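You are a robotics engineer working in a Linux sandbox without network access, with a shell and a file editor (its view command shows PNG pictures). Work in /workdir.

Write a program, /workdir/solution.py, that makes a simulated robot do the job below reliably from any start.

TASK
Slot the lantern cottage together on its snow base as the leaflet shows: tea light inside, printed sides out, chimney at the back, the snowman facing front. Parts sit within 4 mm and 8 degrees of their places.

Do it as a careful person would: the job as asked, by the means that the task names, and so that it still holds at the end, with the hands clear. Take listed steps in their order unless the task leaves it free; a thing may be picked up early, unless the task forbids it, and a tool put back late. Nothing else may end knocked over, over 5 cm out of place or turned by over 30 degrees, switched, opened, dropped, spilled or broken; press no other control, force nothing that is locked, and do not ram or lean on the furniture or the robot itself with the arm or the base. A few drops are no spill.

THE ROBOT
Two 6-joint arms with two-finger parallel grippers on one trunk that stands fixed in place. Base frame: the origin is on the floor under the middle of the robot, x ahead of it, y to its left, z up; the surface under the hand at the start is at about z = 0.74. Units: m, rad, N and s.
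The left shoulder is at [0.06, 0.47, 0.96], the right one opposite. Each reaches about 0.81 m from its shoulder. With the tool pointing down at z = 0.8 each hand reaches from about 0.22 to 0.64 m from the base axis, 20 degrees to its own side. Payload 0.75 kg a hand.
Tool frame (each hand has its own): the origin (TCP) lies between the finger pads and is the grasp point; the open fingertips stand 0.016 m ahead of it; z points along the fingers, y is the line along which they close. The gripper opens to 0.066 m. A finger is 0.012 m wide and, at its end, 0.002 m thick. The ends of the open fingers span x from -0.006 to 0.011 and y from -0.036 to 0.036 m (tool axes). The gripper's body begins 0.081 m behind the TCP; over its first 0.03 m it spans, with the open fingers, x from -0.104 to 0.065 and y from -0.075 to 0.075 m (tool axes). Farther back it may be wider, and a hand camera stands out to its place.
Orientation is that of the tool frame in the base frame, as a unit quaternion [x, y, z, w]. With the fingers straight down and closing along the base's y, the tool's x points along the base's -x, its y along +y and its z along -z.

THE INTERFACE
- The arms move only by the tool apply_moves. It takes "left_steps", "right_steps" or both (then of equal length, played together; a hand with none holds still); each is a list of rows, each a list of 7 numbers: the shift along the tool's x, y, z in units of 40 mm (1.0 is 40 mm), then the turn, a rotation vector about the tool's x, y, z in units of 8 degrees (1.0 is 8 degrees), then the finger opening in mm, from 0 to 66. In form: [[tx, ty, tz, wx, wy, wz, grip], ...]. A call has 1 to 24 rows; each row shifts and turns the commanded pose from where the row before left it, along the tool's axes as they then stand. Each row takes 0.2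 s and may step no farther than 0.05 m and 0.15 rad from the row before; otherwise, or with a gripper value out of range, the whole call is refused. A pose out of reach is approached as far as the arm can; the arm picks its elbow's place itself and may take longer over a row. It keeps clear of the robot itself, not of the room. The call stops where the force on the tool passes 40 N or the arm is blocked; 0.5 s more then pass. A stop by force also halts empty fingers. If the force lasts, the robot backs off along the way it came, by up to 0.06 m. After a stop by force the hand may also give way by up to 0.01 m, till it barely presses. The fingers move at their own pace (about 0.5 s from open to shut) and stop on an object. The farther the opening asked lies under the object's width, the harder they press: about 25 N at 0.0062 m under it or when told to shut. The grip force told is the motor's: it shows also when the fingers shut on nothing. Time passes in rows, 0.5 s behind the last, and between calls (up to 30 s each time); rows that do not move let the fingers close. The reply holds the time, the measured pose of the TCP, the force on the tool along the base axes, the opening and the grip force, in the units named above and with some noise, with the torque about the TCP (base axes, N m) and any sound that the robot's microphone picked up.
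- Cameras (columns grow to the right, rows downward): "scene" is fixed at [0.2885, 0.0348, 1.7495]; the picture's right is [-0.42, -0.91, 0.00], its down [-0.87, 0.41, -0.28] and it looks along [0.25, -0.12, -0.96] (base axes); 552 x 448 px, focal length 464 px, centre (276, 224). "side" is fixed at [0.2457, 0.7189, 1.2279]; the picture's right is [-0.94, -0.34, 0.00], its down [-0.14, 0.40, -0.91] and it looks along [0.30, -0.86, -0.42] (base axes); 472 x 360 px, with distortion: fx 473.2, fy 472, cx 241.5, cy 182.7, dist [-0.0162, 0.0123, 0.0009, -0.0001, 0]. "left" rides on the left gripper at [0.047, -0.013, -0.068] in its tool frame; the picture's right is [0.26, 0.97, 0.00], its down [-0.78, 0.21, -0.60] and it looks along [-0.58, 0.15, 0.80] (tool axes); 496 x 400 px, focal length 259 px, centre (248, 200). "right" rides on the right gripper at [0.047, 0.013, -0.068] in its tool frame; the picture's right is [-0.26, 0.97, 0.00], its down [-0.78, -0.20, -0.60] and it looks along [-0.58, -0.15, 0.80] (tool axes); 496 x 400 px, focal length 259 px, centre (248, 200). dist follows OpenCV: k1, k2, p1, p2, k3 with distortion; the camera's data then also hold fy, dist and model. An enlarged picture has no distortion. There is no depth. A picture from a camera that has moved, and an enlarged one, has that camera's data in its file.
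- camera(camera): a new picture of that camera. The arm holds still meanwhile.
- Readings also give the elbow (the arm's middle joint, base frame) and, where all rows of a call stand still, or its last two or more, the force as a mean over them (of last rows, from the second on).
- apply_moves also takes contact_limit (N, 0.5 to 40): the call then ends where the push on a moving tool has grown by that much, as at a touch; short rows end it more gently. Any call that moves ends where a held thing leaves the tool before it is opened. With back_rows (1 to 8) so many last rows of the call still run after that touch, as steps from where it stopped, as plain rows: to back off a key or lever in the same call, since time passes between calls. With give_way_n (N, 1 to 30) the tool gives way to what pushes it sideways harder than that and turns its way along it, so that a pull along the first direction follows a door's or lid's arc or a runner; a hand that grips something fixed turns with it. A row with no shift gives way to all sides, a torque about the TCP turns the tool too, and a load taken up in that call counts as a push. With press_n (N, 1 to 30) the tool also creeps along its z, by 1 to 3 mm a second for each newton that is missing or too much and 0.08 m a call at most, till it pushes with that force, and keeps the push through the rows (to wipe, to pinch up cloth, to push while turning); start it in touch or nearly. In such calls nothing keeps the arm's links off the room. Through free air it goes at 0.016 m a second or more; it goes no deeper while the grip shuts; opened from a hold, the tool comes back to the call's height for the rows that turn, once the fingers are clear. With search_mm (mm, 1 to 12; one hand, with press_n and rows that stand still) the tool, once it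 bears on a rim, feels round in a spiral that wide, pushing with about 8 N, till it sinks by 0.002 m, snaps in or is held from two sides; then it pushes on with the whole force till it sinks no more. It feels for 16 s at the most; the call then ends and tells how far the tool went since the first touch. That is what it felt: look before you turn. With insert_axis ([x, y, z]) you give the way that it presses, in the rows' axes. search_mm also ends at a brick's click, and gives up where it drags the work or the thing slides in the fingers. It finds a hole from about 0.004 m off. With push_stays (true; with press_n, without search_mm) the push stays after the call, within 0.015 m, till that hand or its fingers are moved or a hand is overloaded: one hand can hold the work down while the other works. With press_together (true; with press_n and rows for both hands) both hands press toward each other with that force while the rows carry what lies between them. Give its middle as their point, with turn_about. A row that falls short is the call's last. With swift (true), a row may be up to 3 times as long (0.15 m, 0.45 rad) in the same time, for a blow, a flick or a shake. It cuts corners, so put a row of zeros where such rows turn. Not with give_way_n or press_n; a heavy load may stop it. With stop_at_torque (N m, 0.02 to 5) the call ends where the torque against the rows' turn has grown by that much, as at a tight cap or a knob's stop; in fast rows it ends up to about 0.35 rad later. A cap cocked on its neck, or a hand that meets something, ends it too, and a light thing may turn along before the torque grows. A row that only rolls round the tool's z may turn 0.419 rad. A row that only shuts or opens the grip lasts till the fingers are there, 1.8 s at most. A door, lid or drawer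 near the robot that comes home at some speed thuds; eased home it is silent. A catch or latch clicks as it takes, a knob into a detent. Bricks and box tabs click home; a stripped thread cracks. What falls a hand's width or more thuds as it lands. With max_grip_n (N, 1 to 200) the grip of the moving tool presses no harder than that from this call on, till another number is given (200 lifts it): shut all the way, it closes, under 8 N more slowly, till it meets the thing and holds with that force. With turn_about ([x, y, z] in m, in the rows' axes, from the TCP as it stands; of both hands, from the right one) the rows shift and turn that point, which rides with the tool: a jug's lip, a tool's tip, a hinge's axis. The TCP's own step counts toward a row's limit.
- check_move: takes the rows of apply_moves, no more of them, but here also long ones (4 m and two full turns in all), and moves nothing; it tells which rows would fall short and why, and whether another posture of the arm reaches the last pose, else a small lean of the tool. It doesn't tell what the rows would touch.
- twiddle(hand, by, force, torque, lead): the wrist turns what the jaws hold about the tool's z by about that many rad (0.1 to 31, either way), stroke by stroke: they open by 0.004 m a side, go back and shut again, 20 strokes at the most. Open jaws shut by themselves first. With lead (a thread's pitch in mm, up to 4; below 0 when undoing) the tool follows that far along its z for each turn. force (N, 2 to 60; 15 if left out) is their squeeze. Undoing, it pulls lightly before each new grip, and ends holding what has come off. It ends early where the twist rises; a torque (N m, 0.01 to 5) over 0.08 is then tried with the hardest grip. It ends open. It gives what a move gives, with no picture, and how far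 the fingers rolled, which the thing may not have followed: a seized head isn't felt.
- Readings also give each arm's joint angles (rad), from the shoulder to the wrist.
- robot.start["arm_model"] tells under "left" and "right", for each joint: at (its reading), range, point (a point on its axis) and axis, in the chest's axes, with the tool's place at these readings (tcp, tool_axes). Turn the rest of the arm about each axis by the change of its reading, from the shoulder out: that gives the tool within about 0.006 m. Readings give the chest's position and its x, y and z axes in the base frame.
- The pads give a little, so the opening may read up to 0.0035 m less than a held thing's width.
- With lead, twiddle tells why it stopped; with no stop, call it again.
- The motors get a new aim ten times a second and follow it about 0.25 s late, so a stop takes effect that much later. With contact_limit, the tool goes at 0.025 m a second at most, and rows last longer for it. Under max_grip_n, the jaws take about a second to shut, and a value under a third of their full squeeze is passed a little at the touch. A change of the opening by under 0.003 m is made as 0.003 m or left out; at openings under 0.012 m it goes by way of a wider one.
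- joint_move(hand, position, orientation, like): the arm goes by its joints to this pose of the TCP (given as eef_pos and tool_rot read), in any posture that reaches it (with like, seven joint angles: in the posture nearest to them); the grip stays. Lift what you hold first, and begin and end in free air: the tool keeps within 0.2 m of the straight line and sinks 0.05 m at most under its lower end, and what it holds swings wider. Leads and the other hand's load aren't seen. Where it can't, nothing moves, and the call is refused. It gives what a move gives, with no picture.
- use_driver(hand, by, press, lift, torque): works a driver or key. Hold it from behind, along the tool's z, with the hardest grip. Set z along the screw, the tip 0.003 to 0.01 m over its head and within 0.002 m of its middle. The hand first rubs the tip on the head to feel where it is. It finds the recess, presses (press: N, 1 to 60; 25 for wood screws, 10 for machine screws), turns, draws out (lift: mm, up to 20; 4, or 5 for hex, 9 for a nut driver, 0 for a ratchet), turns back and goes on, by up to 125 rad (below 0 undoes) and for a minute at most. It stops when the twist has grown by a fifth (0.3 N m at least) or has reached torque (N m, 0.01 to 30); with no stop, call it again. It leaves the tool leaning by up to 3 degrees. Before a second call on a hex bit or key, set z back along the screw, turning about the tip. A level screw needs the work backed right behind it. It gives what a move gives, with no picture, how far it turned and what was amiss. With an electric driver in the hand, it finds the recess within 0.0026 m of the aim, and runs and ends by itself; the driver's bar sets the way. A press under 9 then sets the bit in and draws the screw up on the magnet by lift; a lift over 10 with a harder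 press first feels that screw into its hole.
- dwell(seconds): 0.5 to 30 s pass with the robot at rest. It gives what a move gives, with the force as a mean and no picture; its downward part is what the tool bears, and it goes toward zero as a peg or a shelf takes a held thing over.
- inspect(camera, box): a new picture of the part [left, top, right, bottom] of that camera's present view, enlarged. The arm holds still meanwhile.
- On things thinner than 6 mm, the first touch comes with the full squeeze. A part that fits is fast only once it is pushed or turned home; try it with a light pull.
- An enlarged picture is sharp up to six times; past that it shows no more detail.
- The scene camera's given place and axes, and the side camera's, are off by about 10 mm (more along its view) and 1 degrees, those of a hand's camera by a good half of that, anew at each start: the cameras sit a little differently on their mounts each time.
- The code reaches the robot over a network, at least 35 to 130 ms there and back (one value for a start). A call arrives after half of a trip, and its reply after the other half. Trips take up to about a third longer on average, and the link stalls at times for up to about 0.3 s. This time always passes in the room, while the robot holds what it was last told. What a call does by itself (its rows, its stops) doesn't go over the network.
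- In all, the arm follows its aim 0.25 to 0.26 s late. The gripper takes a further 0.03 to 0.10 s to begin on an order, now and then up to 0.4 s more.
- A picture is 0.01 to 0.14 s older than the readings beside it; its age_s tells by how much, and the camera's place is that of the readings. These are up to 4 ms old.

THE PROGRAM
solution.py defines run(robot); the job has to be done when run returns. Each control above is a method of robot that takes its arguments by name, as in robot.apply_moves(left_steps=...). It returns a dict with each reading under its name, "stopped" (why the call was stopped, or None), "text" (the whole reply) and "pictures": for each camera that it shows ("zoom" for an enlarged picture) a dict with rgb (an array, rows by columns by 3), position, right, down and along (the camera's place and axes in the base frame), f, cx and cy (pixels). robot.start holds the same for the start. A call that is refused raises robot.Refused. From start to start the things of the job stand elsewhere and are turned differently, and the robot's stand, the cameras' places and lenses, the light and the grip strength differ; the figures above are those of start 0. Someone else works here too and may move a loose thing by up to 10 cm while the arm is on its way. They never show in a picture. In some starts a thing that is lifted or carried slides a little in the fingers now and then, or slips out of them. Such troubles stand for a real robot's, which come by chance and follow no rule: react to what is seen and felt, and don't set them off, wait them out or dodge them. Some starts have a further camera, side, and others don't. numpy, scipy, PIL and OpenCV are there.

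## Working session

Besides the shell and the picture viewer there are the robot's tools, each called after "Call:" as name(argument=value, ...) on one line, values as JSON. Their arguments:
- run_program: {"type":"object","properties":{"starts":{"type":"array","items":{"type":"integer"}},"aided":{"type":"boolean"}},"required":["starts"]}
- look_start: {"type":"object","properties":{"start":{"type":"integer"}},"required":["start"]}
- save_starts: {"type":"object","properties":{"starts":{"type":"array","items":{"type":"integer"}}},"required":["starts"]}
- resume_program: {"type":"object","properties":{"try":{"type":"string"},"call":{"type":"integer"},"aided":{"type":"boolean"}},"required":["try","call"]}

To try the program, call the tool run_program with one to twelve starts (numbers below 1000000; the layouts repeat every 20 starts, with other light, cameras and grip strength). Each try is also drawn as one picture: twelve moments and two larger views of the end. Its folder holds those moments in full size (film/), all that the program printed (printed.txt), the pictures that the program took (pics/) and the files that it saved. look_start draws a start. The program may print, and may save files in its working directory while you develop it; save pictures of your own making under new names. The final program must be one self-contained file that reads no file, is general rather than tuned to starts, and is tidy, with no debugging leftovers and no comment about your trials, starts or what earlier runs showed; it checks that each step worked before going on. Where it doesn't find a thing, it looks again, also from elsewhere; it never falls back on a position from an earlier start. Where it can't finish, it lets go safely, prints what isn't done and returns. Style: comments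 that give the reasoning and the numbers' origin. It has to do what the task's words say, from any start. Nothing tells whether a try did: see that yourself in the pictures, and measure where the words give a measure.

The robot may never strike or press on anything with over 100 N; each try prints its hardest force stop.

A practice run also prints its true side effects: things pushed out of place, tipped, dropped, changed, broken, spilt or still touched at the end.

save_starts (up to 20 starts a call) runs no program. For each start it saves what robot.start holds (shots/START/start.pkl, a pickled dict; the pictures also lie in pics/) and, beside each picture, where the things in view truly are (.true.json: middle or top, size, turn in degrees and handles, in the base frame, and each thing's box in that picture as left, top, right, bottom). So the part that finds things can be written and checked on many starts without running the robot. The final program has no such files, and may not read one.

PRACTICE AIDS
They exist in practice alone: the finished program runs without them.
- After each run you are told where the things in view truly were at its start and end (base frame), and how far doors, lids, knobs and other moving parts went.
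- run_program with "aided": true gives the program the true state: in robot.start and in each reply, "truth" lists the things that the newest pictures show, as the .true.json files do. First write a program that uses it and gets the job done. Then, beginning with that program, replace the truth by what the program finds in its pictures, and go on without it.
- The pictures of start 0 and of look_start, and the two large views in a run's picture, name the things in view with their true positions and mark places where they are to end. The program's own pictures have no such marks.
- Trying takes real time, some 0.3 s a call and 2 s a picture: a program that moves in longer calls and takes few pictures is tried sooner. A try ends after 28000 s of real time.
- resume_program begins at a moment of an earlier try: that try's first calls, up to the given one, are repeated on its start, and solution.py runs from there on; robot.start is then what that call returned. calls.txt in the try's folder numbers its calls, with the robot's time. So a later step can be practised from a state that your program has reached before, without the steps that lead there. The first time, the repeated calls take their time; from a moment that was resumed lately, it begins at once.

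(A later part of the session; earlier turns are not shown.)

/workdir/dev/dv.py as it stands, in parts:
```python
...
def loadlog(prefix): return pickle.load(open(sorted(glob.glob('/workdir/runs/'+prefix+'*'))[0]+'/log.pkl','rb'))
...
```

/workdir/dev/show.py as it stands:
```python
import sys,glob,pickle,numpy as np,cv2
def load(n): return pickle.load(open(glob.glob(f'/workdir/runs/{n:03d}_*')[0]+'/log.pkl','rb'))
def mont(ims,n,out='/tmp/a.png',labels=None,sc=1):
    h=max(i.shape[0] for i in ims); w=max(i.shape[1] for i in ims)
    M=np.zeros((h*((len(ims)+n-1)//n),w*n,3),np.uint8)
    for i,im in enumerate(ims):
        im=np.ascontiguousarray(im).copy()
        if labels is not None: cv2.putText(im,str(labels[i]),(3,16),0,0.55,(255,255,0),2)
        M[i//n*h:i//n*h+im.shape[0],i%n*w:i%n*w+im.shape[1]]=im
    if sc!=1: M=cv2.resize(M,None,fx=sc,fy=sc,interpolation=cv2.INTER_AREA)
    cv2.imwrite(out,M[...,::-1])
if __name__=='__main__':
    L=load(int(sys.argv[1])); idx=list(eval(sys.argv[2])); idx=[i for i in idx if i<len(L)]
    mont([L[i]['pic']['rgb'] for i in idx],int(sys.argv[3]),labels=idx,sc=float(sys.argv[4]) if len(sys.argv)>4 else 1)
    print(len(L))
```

```bash
cd /workdir; cat runs/030_*/trace.txt | sed 's/  */ /g' | cut -c1-230
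```

```text
A left [35.1 44.2 49.6 0.4 86.4 35.1] [0.06, -0.73, 0.1, -0.49, -0.07, -0.03] [[-5.55, -7.84, -0.0], [-1.1, 0.77, -9.6], [-3.57, 2.51, -5.2], [-2.3, -3.28, 0.03], [-3.28, 2.31, 0.02]]
A right [ 40.8 33.2 79.6 0.1 67. -49.4] [-0.07, -0.62, 0.75, 0.02, -0.64, -0.2] [[-5.61, 6.49, 0.0], [-2.22, -1.91, -8.58], [-5.11, -4.4, -4.84], [-2.83, 3.29, 0.01], [-3.57, -3.07, -0.01]]
A fast l land [ 0.6 -0.1 6.8] [0.88, 0.85] q [0.09, 0.11, 0.05] [0.14, 0.33, 0.15] drift [0.58, -1.04] [1.05, 0.55] z [-8.4 -2.6] [-1.8 -8.3] [-1.6 -4.8] [-5.8 -6.7] [-0.7 -5.9]
A fast r land [2.3 1.1 2.1] [1.19, 0.88] q [0.08, 0.5, 0.19] [0.07, 0.19, 0.11] drift [-0.1, 1.6] [0.13, 0.36] z [-4.6 -5.1] [-3.6 -6.8] [-3.5 -6.2] [-5.5 -5. ] [-5.2 -6.4]
A slow l land [ 1.2 -1.1 3. ] [1.19, 0.62] q [0.21, 0.42, -0.03] [0.16, 0.29, 0.19] drift [0.44, -0.9] [0.6, 0.33] z [-1.5 -7.9] [-1.8 -6.6] [-4.1 -5.9] [-4.1 -5.8] [-1.3 -5.1]
A slow r land [2. 0.8 2.9] [1.04, 0.37] q [0.14, 0.41, 0.15] [0.09, 0.11, 0.15] drift [0.14, 1.11] [0.46, 0.23] z [-5.2 -5.7] [-6.4 -4.9] [-6. -4.5] [-4.4 -6.5] [-5.2 -5.8]
A ctr l land [ 2.4 -1.6 0.9] [0.86, 0.79] q [0.14, 0.75, -0.01] [0.18, 0.21, 0.16] drift [3.71, -2.92] [0.5, 0.37] z [-4.1 -8.8] [-5. -7.8] [-3.8 -7. ] [-3.5 -8.6] [-3.2 -8.3]
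A ctr r land [1. 0.3 2.8] [0.76, 0.77] q [0.12, 0.16, 0.11] [0.07, 0.19, 0.14] drift [-0.07, 0.43] [0.65, 0.61] z [-6.5 -3.8] [-5.8 -5.7] [-5.4 -6.8] [-5.5 -5. ] [-6.4 -4.9]
A big l land [ 3. -1.8 0.6] [0.8, 0.53] q [0.12, 0.93, 0.06] [0.14, 0.31, 0.11] drift [0.44, -0.58] [0.84, 0.66] z [-1.1 -6.5] [-0.9 -7. ] [-4.2 -3.9] [-1.3 -3.4] [-0.2 -2.5]
A big r land [1.3 0.4 2.6] [0.71, 0.56] q [0.12, 0.21, 0.13] [0.11, 0.11, 0.11] drift [0.4, 1.26] [0.71, 0.6] z [-7.2 -5.4] [-6.8 -6. ] [-6.7 -5.6] [-6.5 -5.1] [-5.9 -5.6]
B left [ 46.8 31.6 82.7 -0.2 65.5 136.8] [0.31, -0.18, -0.54, -0.08, 0.47, 0.34] [[-6.13, -5.78, 0.0], [-2.26, 2.4, -8.42], [-4.94, 5.25, -4.79], [-3.36, -3.15, -0.01], [-3.46, 3.69, -0.02]]
B right [36.4 23. 87.4 0.2 69.7 36.4] [-0.41, -0.67, 0.3, -0.29, -0.08, -0.39] [[-4.71, 6.35, -0.0], [-1.72, -1.27, -7.9], [-5.26, -3.88, -4.89], [-2.62, 3.56, 0.02], [-3.79, -2.79, 0.01]]
B fast l land [2.2 0.5 4. ] [0.69, 1.16] q [0.09, 0.23, 0.44] [0.08, 0.18, 0.13] drift [-0.37, -1.2] [0.42, 0.46] z [-4.7 -6. ] [-4.9 -7. ] [-5.6 -6. ] [-5.9 -5.6] [-7.4 -4.4]
B fast r land [1.4 1.5 5.6] [1.0, 0.84] q [0.09, 0.41, -0.07] [0.07, 0.16, 0.16] drift [0.22, 0.63] [0.34, 0.54] z [-4.6 -5.7] [-6.4 -5.2] [-5. -3.5] [-4.9 -5. ] [-4.8 -2.2]
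B slow l land [0.6 2. 5.2] [1.03, 0.93] q [0.12, -0.26, 0.39] [0.11, 0.12, 0.16] drift [0.2, -1.18] [0.21, 0.73] z [-8.5 -5.9] [-8.5 -6.3] [-6.6 -5.6] [-7.8 -5.2] [-8. -7.3]
B slow r land [2.1 2.2 5.1] [0.98, 0.86] q [0.09, 0.52, -0.13] [0.08, 0.12, 0.17] drift [-0.18, 0.65] [1.09, 0.81] z [-5.7 -2.4] [-3.7 -4.8] [-2.4 -5. ] [-1.7 -6. ] [-3.4 -4.7]
B ctr l land [-1.3 3.4 5.5] [0.79, 0.86] q [0.09, -0.68, 0.3] [0.07, 0.12, 0.15] drift [-1.29, 2.28] [0.51, 0.73] z [-7. -5.3] [-8.1 -3.6] [-9.2 -0.8] [-7.2 -4.1] [-7.7 -3. ]
B ctr r land [1.7 2. 6.4] [1.17, 0.78] q [0.09, 0.47, -0.16] [0.1, 0.17, 0.03] drift [3.03, 2.65] [0.82, 0.95] z [-3.1 -6.3] [-3.4 -6.6] [-2.8 -8.4] [-2.5 -7.4] [-2.3 -7.2]
B big l land [-0.6 2.2 3.2] [0.56, 0.67] q [0.1, -0.33, 0.24] [0.08, 0.1, 0.12] drift [-0.2, -0.87] [0.49, 0.67] z [-10.6 -5.1] [-7.9 -5.4] [-9. -4.8] [-8.7 -5.6] [-8.5 -4.2]
B big r land [3.1 2.6 5.7] [0.72, 0.75] q [0.1, 0.83, -0.06] [0.09, 0.24, 0.05] drift [0.43, 0.56] [0.53, 0.28] z [-0.6 -4.2] [-1.2 -4.4] [-0.2 -5.5] [-0.3 -4.8] [-0.3 -4.1]
A left [34.8 44.4 49.2 0.3 86.4 34.5] [0.03, -0.44, -0.05, -0.57, 0.01, 0.04] [[-5.53, -7.89, 0.0], [-1.09, 0.76, -9.64], [-3.56, 2.48, -5.23], [-2.28, -3.28, 0.02], [-3.29, 2.29, -0.0]]
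A right [ 40.8 33.2 80. 0.1 66.5 -49.3] [-0.09, -0.44, 0.24, -0.27, -0.39, -0.03] [[-5.62, 6.48, 0.0], [-2.25, -1.94, -8.57], [-5.13, -4.43, -4.83], [-2.82, 3.27, 0.01], [-3.57, -3.07, -0.02]]
A fast l land [1. 0. 4.5] [1.35, 0.89] q [0.19, 0.16, 0.16] [0.2, 0.39, 0.13] drift [0.59, -1.45] [0.8, 0.54] z [-3. -4.7] [-5. -5.6] [-3.1 -8. ] [-6.9 -7.8] [-5.7 -7.8]
A fast r land [ 0.5 -0.4 3.6] [0.98, 0.56] q [0.13, 0.05, 0.16] [0.14, 0.12, 0.1] drift [0.43, 0.38] [0.41, 0.09] z [-5.8 -3.9] [-5.6 -4.8] [-5.7 -5.7] [-7.5 -5.5] [-5.5 -5.5]
A slow l land [0.9 0. 2.2] [0.96, 0.49] q [0.16, 0.15, 0.14] [0.09, 0.26, 0.09] drift [-0.2, -1.04] [1.18, 0.54] z [-6.6 -3.5] [-5. -5.] [-3.4 -6. ] [-2.9 -8. ] [-7. -7.]
A slow r land [-0.2 -0.9 4.3] [1.1, 0.64] q [0.14, -0.2, 0.13] [0.14, 0.18, 0.11] drift [0.62, 0.8] [0.8, 0.74] z [-7.2 -5.8] [-7.1 -4.9] [-7. -6.2] [-7.4 -5.2] [-11.3 -1.9]
A ctr l land [0.1 0.7 1.5] [1.2, 0.65] q [0.1, -0.03, 0.17] [0.13, 0.29, 0.17] drift [-0.15, 0.35] [0.75, 0.61] z [-8.2 -2.8] [-7. -5.] [-5.6 -5.2] [-6.2 -5.1] [-6.5 -4.3]
A ctr r land [-1.7 -2.3 4.3] [0.74, 0.87] q [0.08, -0.57, 0.11] [0.08, 0.18, 0.08] drift [-1.89, -1.6] [0.86, 0.67] z [-8.8 -3.6] [-7.7 -5.7] [-8.4 -3.9] [-9.2 -1.9] [-8. -5.5]
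A big l land [-0.2 1. 3.1] [1.0, 0.54] q [0.14, -0.2, 0.17] [0.15, 0.28, 0.14] drift [0.32, -1.42] [0.89, 0.39] z [-7. -7.8] [-8.6 -6.6] [-6.6 -8.3] [-8.8 -3.9] [-6.5 -4.9]
A big r land [-2. -2.8 4.6] [0.76, 0.48] q [0.09, -0.68, 0.18] [0.12, 0.17, 0.12] drift [0.75, 1.05] [0.66, 0.3] z [-9.8 -5.4] [-11.3 -6.4] [-9.8 -5.1] [-11.3 -4.4] [-10.7 -5.4]
B left [ 46.7 31.6 82.8 0.2 65.3 136.6] [0.4, -0.23, 0.06, -0.55, 0.21, 0.53] [[-6.13, -5.76, -0.0], [-2.28, 2.41, -8.41], [-4.96, 5.26, -4.78], [-3.34, -3.16, 0.02], [-3.48, 3.67, -0.01]]
B right [36.4 23.1 87. 0.2 70.1 36.2] [-0.38, -0.89, 0.56, -0.52, -0.47, -0.31] [[-4.71, 6.35, -0.0], [-1.69, -1.25, -7.91], [-5.24, -3.87, -4.89], [-2.62, 3.57, 0.02], [-3.79, -2.79, 0.02]]
B fast l land [ 0.7 -0.4 5.1] [0.27, 0.78] q [0.11, 0.1, 0.03] [0.09, 0.09, 0.11] drift [-0.2, -1.13] [0.68, 0.61] z [-6.5 -5.5] [-6.2 -3.7] [-5.5 -6.1] [-7. -4.3] [-4.9 -7. ]
B fast r land [1.1 0.8 5.9] [0.93, 0.65] q [0.06, 0.33, 0.02] [0.05, 0.18, 0.06] drift [0.81, 1.25] [0.93, 0.22] z [-3.3 -5. ] [-4.2 -5.3] [-3.5 -5.4] [-1.2 -5.4] [-1.2 -6.6]
B slow l land [ 0.6 -0.8 5.5] [0.84, 0.71] q [0.14, 0.18, -0.05] [0.1, 0.14, 0.1] drift [0.15, -1.07] [1.0, 0.49] z [-6.6 -5. ] [-5.1 -5.8] [-6.5 -4.3] [-6.4 -5.5] [-5.8 -6. ]
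B slow r land [1.7 1. 6.5] [0.65, 0.83] q [0.14, 0.32, 0.04] [0.12, 0.14, 0.1] drift [0.73, 1.3] [0.74, 0.63] z [-3.7 -4.2] [-1.9 -7. ] [-2.5 -4.1] [-3. -3.7] [-1.1 -5.7]
B ctr l land [ 0.3 -0.6 5.2] [0.7, 0.61] q [0.06, 0.1, -0.06] [0.05, 0.15, 0.15] drift [-0.18, -0.44] [0.55, 0.18] z [-6.7 -6.2] [-5. -5.7] [-6.2 -4.3] [-4.5 -5.7] [-4.8 -6. ]
B ctr r land [1.3 0.3 9.1] [0.46, 0.56] q [0.11, 0.21, 0.12] [0.11, 0.13, 0.05] drift [0.2, 0.34] [0.55, 0.14] z [-0.5 -4.9] [-1.8 -4.3] [-0.2 -4.4] [-1. -4.4] [-0.3 -4.2]
B big l land [ 0.4 -1. 4. ] [0.55, 0.77] q [0.13, 0.16, -0.1] [0.06, 0.21, 0.13] drift [0.5, -1.2] [0.82, 0.54] z [-4.4 -6.5] [-6.4 -4.5] [-7.1 -4.9] [-5.4 -5.1] [-3.9 -5.1]
B big r land [1.6 0.9 9.8] [0.81, 0.4] q [0.12, 0.39, 0.06] [0.11, 0.19, 0.1] drift [0.7, 1.24] [0.86, 0.27] z [-1. -4.4] [-2.2 -4.4] [-0.5 -4. ] [-0.1 -4. ] [-0.1 -3.6]
A left [35. 44.2 50.4 0.4 85.5 34.9] [0.1, -0.35, -0.4, -0.51, 0.2, 0.02] [[-5.54, -7.86, 0.0], [-1.16, 0.81, -9.61], [-3.63, 2.54, -5.21], [-2.29, -3.28, 0.03], [-3.29, 2.3, 0.01]]
A right [ 41. 33.3 79.7 -0.4 66.9 -49.2] [-0.02, -0.43, 0.27, 0.58, -0.38, -0.15] [[-5.61, 6.49, -0.0], [-2.23, -1.93, -8.58], [-5.1, -4.43, -4.83], [-2.85, 3.26, -0.02], [-3.55, -3.1, -0.01]]
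A fast l land [0.5 0.2 7.8] [0.79, 0.87] q [0.18, 0.04, 0.13] [0.14, 0.25, 0.15] drift [0.45, -0.68] [0.84, 0.41] z [-2. -8.8] [-3.1 -4.8] [-3.5 -6.7] [-2.2 -4.1] [-1.5 -6.9]
A fast r land [ 1. -2.1 4.2] [0.55, 0.76] q [0.13, -0.17, 0.49] [0.11, 0.12, 0.15] drift [0.01, 1.16] [0.42, 0.64] z [-6.2 -5.5] [-5.9 -5.9] [-7.4 -6.3] [-5.8 -5.8] [-6.3 -5.8]
A slow l land [-0.5 0.8 6. ] [0.58, 0.92] q [0.24, -0.25, 0.11] [0.22, 0.22, 0.14] drift [0.2, -1.23] [0.62, 0.51] z [-4.4 -5.8] [-8.2 -4.4] [-5.9 -6.1] [-6.6 -5.7] [-6.8 -5.6]
A slow r land [ 0.5 -2.1 4.9] [1.0, 0.69] q [0.15, -0.17, 0.43] [0.13, 0.11, 0.21] drift [0.18, 0.69] [0.69, 0.64] z [-7.7 -5.5] [-6.6 -4.5] [-6.8 -5.4] [-7. -6.4] [-9. -2.7]
A ctr l land [-1.3 1.4 6. ] [0.72, 0.75] q [0.19, -0.51, 0.12] [0.17, 0.25, 0.17] drift [-2.27, 1.51] [0.55, 0.85] z [-4.6 -1.2] [-4.9 -2.7] [-6. 0.4] [-3.8 -6. ] [-3.1 -1.9]
A ctr r land [-0.6 -2.9 5.2] [0.93, 0.82] q [0.13, -0.51, 0.41] [0.11, 0.2, 0.15] drift [0.85, -2.88] [0.43, 1.01] z [-6.4 -4.6] [-6.9 -5.9] [-5.9 -6.1] [-5.8 -7.9] [-8.4 -3.2]
A big l land [-1.5 1.1 6.5] [0.8, 0.4] q [0.16, -0.65, 0.02] [0.13, 0.24, 0.13] drift [0.37, -0.85] [1.06, 0.48] z [-9.9 -5.5] [-9.1 -3.6] [-9. -4.2] [-6.6 -5.1] [-8.8 -7.7]
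A big r land [-0.4 -3.1 4.5] [0.56, 0.54] q [0.1, -0.47, 0.48] [0.1, 0.15, 0.11] drift [0.54, 1.27] [0.7, 0.21] z [-8.6 -5.6] [-9.3 -5.4] [-9.1 -6. ] [-10.2 -6.1] [-9.9 -6.9]
B left [ 46.7 31.6 82.8 -0.3 65.3 136.7] [0.35, -0.27, 0.08, 0.16, 0.28, 0.06] [[-6.11, -5.79, 0.0], [-2.27, 2.41, -8.42], [-4.96, 5.26, -4.78], [-3.35, -3.15, -0.02], [-3.46, 3.69, -0.02]]
B right [36.6 23.2 86.8 -0.1 70.1 36.6] [-0.32, -0.97, 0.92, 0.03, -0.49, -0.18] [[-4.73, 6.37, 0.0], [-1.68, -1.25, -7.93], [-5.22, -3.88, -4.91], [-2.65, 3.55, -0.01], [-3.78, -2.81, 0.01]]
B fast l land [0.3 1.7 6.1] [0.72, 0.56] q [0.08, -0.16, 0.29] [0.08, 0.14, 0.12] drift [-0.48, -1.73] [0.67, 0.76] z [-5.2 -4.6] [-7. -5.2] [-4.9 -5.8] [-6.6 -3.1] [-5.2 -8.4]
B fast r land [2.4 1.2 5.3] [0.86, 0.69] q [0.06, 0.52, 0.12] [0.07, 0.15, 0.14] drift [-0.09, 0.88] [0.48, 0.67] z [-3.6 -6.1] [-3.9 -4.9] [-4.6 -3.6] [-1.7 -5. ] [-1. -5.5]
B slow l land [-0.4 2.3 5.7] [1.02, 0.91] q [0.16, -0.39, 0.28] [0.15, 0.12, 0.11] drift [-0.01, -1.31] [0.5, 0.72] z [-6.5 -4.2] [-6.6 -6.4] [-8.2 -4. ] [-7.1 -7.7] [-8.5 -5.1]
B slow r land [3.6 1.4 6.8] [0.63, 0.71] q [0.13, 0.64, 0.24] [0.12, 0.12, 0.13] drift [0.01, 1.21] [0.7, 0.76] z [-3.7 -2.8] [-0.2 -6.8] [-1.5 -4.7] [-1.5 -3.9] [-0.9 -4.9]
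B ctr l land [-1.9 2.7 6. ] [0.54, 0.66] q [0.1, -0.65, 0.11] [0.12, 0.12, 0.11] drift [-1.97, 2.48] [1.14, 1.12] z [-7.4 -4.1] [-6.5 -4.3] [-7.3 -2.6] [-5.8 -4.5] [-5.7 -4.6]
B ctr r land [2.7 1.2 8.8] [0.81, 0.9] q [0.12, 0.55, 0.14] [0.08, 0.2, 0.14] drift [4.32, 1.74] [0.94, 0.58] z [-2. -5.8] [-1.5 -5.8] [-3.2 -7.1] [-1.5 -5.4] [-2.6 -6.9]
B big l land [-2.2 3.4 6.3] [0.77, 0.35] q [0.08, -0.7, 0.17] [0.07, 0.13, 0.14] drift [-0.64, -1.69] [0.66, 0.46] z [-10.1 -3.9] [-9.1 -6.3] [-9. -6.] [-10.4 -3.7] [-10.4 -3.4]
B big r land [3.5 0.9 7.9] [0.53, 0.52] q [0.12, 0.69, 0.31] [0.1, 0.09, 0.1] drift [0.43, 1.44] [0.86, 0.72] z [-1.1 -4.8] [-0.1 -3.1] [-0.9 -5.6] [-0.2 -3.2] [-0.1 -3.2]
```

```bash
cd /workdir; grep -h "FAIL" runs/029_*/trace.txt | awk '{printf "%s %s %s %s; ", $1,$3,$4,$6}'; echo; awk '/^seat.*tea light/{p=1} p{print} /sits.*tea/{p=0}' runs/029_start20/trace.txt | sed 's/  */ /g' | cut -c1-170; grep -h "sits.*tea" runs/029_*/trace.txt; python3 - <<'E'
exec(open('/workdir/dev/dv.py').read())
ims=[];lab=[]
for run,i in (('029_start20',34),('029_start20',40),('029_start27',84),('029_start38',46),('029_start38',86),('029_start39',70)):
    ims.append(loadlog(run)[i]['overlay']); lab.append(f'{run[9:]} {i}')
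mont(ims,3,labels=lab)
E
```

```text
#34 l z2.5 0.30/95; #40 l z2.5 0.23/69; #22 l z2.5 0.48/145; #42 l z2.5 0.19/48; #44 l z2.5 0.40/98; #46 l z2.5 0.25/50; #32 l z2.5 0.27/79; #38 l z2.5 0.35/95; #84 r z2.5 0.00/0; #21 l z2.5 0.21/61; #23 l z2.5 0.43/115; #25 l z2.5 0.40/107; #55 l z2.5 0.24/69; #38 l z2.5 0.17/53; #40 l z2.5 0.33/91; #46 l z2.5 0.30/111; #86 r z2.5 1.00/2; #32 l z2.5 0.14/46; #70 r z2.5 1.00/1; 
seat c52 t98 tea light [24.7 0.3 14.5]
 travel c53 l to [24.6 0.1 53.8] err [ 0.4 3.6 -2.2 0.7 0.3 0.3] t102
 #16 c54 l z1.0 ok 0.86/271 dh [ 0.1 1. 0.4 -0.4 -0.1 0. ] | tea light 0.41/24 [ 0. -0.1 -0.1 -0.1 -0.1 -0. ]
 #17 c56 l z2.5 ok 0.77/258 dh [ 0. -0.1 -0. 0.1 -0. -0. ] | tea light 0.31/47 [-0.8 1.3 1.8 1.9 1.1 0. ]
 settle c58 True [-1. -0.3 -1.2] [-0.4 0.4 0.3]
 sink c59 8.2 -> [26.2 -0.2 20.4] F [-11.7 10.3 11.7]
 sink c60 3.0 -> [26.2 -0.2 19.8] F [-13.2 10.5 16.3]
 #18 c62 l z2.5 ok 0.74/247 dh [ 0.6 -0.3 0.1 0.1 0. 0. ] | tea light 0.37/53 [ 0.1 -0.2 0.3 -4. -2.3 -0. ]
 settle c64 True [-1.8 0.5 -0.7] [ 0.3 -0.7 -0.7]
 sink c65 9.0 -> [25.7 -0.2 18.5] F [-7.2 7.3 8.4]
 sink c66 3.0 -> [26. -0.3 18.3] F [-13.1 11.5 13.4]
 #19 c68 l z2.5 ok 0.78/272 dh [ 0.3 0.1 -0.1 0. 0. 0. ] | tea light 0.39/54 [-0.1 0.1 0.3 -0.2 -0.1 -0. ]
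 settle c70 True [-1.4 1.2 -0.1] [ 0.3 -0.2 -0.7]
 sink c71 9.0 -> [25.9 0.8 17.4] F [-11.1 8.9 7. ]
 sink c72 3.0 -> [25.9 0.7 17.4] F [-5.7 3.1 9.9]
 sink c73 3.0 -> [26.5 0.4 16.8] F [-14.7 12.3 15.6]
let_go c73 t123 err [-1.3 -0.2 -2.3 -0.7 -0.5 -0.3]
 set_grip c75 l 48 -> 47.9
 #20 c77 l z1.0 ok 0.87/324 dh [-0. -0. 0.1 -0. 0. 0.1] | tea light 0.76/26 [ 0.7 -0.2 0.3 0.4 0.7 -0. ]
 sits c77 tea light True [-0.5 0.5 -0.3 -0.6 -0.6 0. ]
  sits c77 tea light True [-0.5  0.5 -0.3 -0.6 -0.6  0. ]
  sits c52 tea light True [ 0.8 -1.   0.3  0.6  0.3 -0.1]
  sits c72 tea light True [-0.7  0.5 -0.2 -0.3 -0.6 -0. ]
  sits c51 tea light True [-0.7  0.6  0.1 -0.2 -0.2 -0. ]
  sits c75 tea light True [-0.5  0.7 -0.2 -0.6 -0.3  0. ]
  sits c53 tea light True [ 1.   0.2  0.1 -0.3  0.2  0. ]
```

View /tmp/a.png

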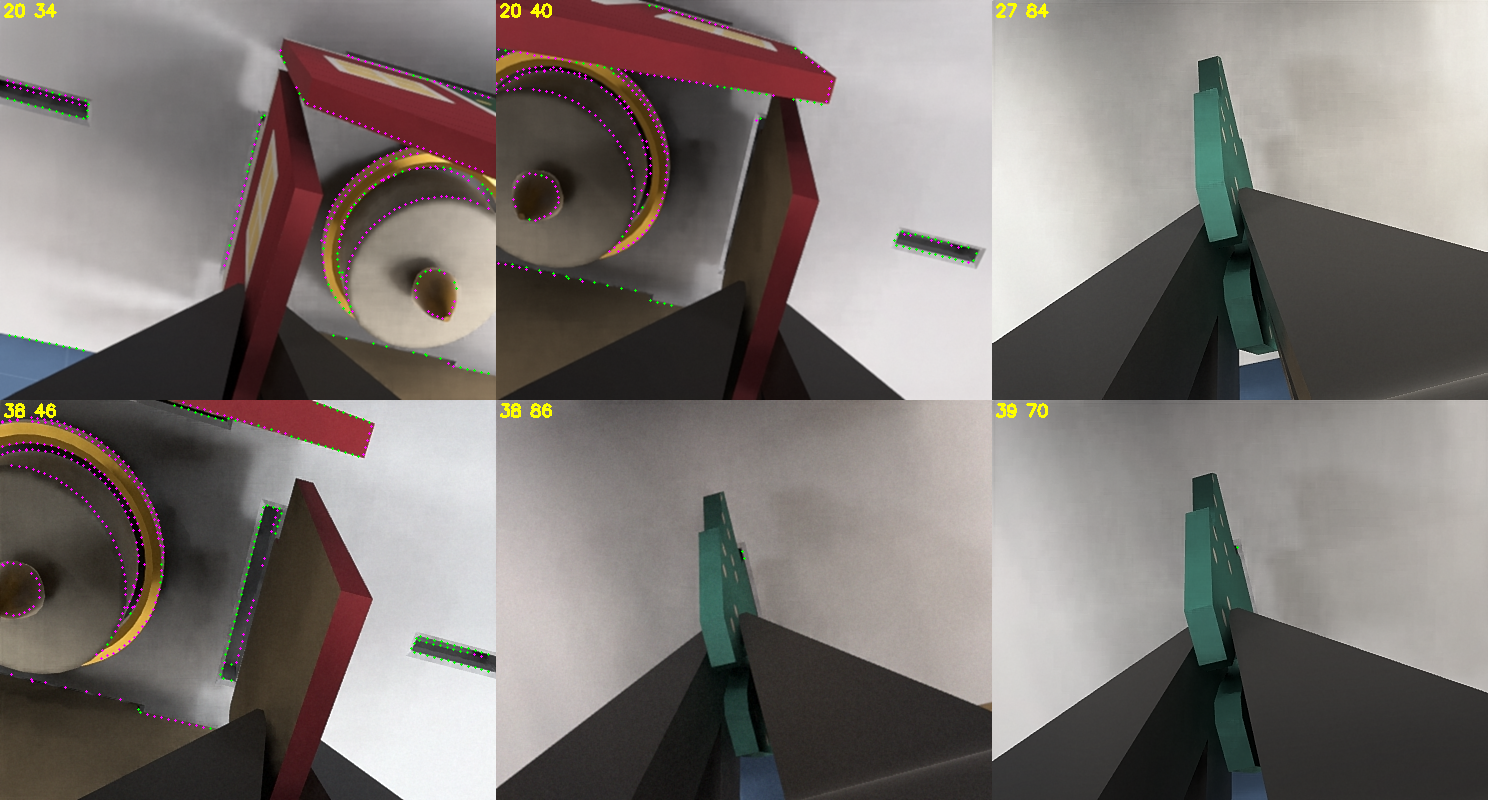

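```bash
cd /workdir && wc -l dev/p[1-9]_*.py dev/hooks.py && cat dev/p1_geom.py dev/p2_shape.py
```

```text
    65 dev/p1_geom.py
    80 dev/p2_shape.py
   136 dev/p3_model.py
   328 dev/p4_vision.py
    44 dev/p5_link.py
   300 dev/p6_arm.py
   393 dev/p7_scene.py
   355 dev/p8_skills.py
   241 dev/p9_job.py
   122 dev/hooks.py
  2064 total
import itertools

import cv2
import numpy as np
from scipy.spatial import cKDTree
from scipy.spatial.transform import Rotation

# ---------------------------------------------------------------------------------------------
# Poses. Lengths are in mm throughout; metres appear only where the robot is read.
# ---------------------------------------------------------------------------------------------

X_AXIS, Y_AXIS, Z_AXIS = np.eye(3)
DEG = np.pi / 180


def unit(v):
    v = np.asarray(v, float)
    return v / np.linalg.norm(v)


def frame(rot=np.eye(3), at=(0, 0, 0)):
    pose = np.eye(4)
    pose[:3, :3], pose[:3, 3] = rot, at
    return pose


def shift(x=0.0, y=0.0, z=0.0):
    return frame(at=(x, y, z))


def turn(axis, degrees):
    return frame(Rotation.from_rotvec(unit(axis) * degrees * DEG).as_matrix())


def inverse(pose):
    return frame(pose[:3, :3].T, -pose[:3, :3].T @ pose[:3, 3])


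def apply(pose, points):
    return np.asarray(points, float) @ pose[:3, :3].T + pose[:3, 3]


def to_pose(six):
    """A pose from a shift (mm) and a rotation vector (degrees)."""
    return frame(Rotation.from_rotvec(np.asarray(six[3:], float) * DEG).as_matrix(), six[:3])


def to_six(pose):
    return np.r_[pose[:3, 3], Rotation.from_matrix(pose[:3, :3]).as_rotvec() / DEG]


def squared_up(pose):
    """The nearest pose whose axes are exactly at right angles; readings come rounded."""
    u, _, vt = np.linalg.svd(pose[:3, :3])
    return frame(u @ vt, pose[:3, 3])


def heading(v):
    return np.arctan2(v[1], v[0]) / DEG


def wrap(degrees, period=360):
    return (degrees + period / 2) % period - period / 2


# ---------------------------------------------------------------------------------------------
# Solids made of flat coloured faces.
# ---------------------------------------------------------------------------------------------

class Shape:
    """Faces are loops that run anticlockwise as seen from outside; further loops are holes."""

    def __init__(self):
        self.loops, self.colours, self.normals, self.offsets = [], [], [], []
        self._edges = self._points = None

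    def face(self, loop, colour, holes=()):
        loop = np.asarray(loop, float)
        normal = np.cross(loop, np.roll(loop, -1, 0)).sum(0)
        if np.linalg.norm(normal) > 1e-6:
            self.loops.append([loop] + [np.asarray(h, float) for h in holes])
            self.colours.append(colour)
            self.normals.append(unit(normal))
            self.offsets.append(unit(normal) @ loop.mean(0))
        return self

    def band(self, low, high, colour):
        """The faces between two loops with equally many corners."""
        for i in range(len(low)):
            self.face([low[i - 1], low[i], high[i], high[i - 1]], colour)
        return self

    def prism(self, low, high, colour, top=None, bottom=None, holes=()):
        self.band(low, high, colour).face(high, top or colour, holes)
        return self.face(low[::-1], bottom or colour)

    def add(self, other, pose=np.eye(4)):
        for loops, colour in zip(other.loops, other.colours):
            self.face(apply(pose, loops[0]), colour, [apply(pose, h) for h in loops[1:]])
        return self

    def edges(self):
        """Every edge once, as an array of end point pairs."""
        if self._edges is None:
            found = {}
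            for loop in (loop for loops in self.loops for loop in loops):
                for a, b in zip(loop, np.roll(loop, 1, 0)):
                    found[tuple(sorted([tuple(a.round(2)), tuple(b.round(2))]))] = (a, b)
            self._edges = np.array(list(found.values()))
        return self._edges

    def points(self, pitch=6):
        """Points all over the surface, to measure distances with."""
        if self._points is None:
            found = []
            for loop in (loops[0] for loops in self.loops):
                middle = loop.mean(0)
                for a, b in zip(loop - middle, np.roll(loop, 1, 0) - middle):
                    along, out = (np.linspace(0, 1, int(d / pitch) + 2) for d in np.linalg.norm([b - a, a], axis=1))
                    found.append((middle + out[:, None, None] * (a + along[:, None] * (b - a))).reshape(-1, 3))
            found = np.concatenate(found)
            self._points = found[np.unique(np.rint(found / (0.7 * pitch)), axis=0, return_index=True)[1]]
        return self._points


def rect(dx, dy, z, x=0.0, y=0.0):
    return np.array([[x + i * dx / 2, y + j * dy / 2, z] for i, j in ((-1, -1), (1, -1), (1, 1), (-1, 1))])


def circle(radius, z, x=0.0, y=0.0, corners=24):
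    a = np.arange(corners) * 2 * np.pi / corners
    return np.c_[x + radius * np.cos(a), y + radius * np.sin(a), np.full(corners, z)]


def block(dx, dy, z0, z1, colour, x=0.0, y=0.0, **more):
    return Shape().prism(rect(dx, dy, z0, x, y), rect(dx, dy, z1, x, y), colour, **more)


def sink_slot(shape, dx, dy, top, floor, rim, inside, x=0.0, y=0.0):
    """Adds the faces of a slot with a 1 mm chamfer and returns its mouth."""
    mouth, throat, foot = rect(dx + 2, dy + 2, top, x, y), rect(dx, dy, top - 1, x, y), rect(dx, dy, floor, x, y)
    shape.band(mouth, throat, rim).band(throat, foot, inside).face(foot, inside)
    return mouth
```

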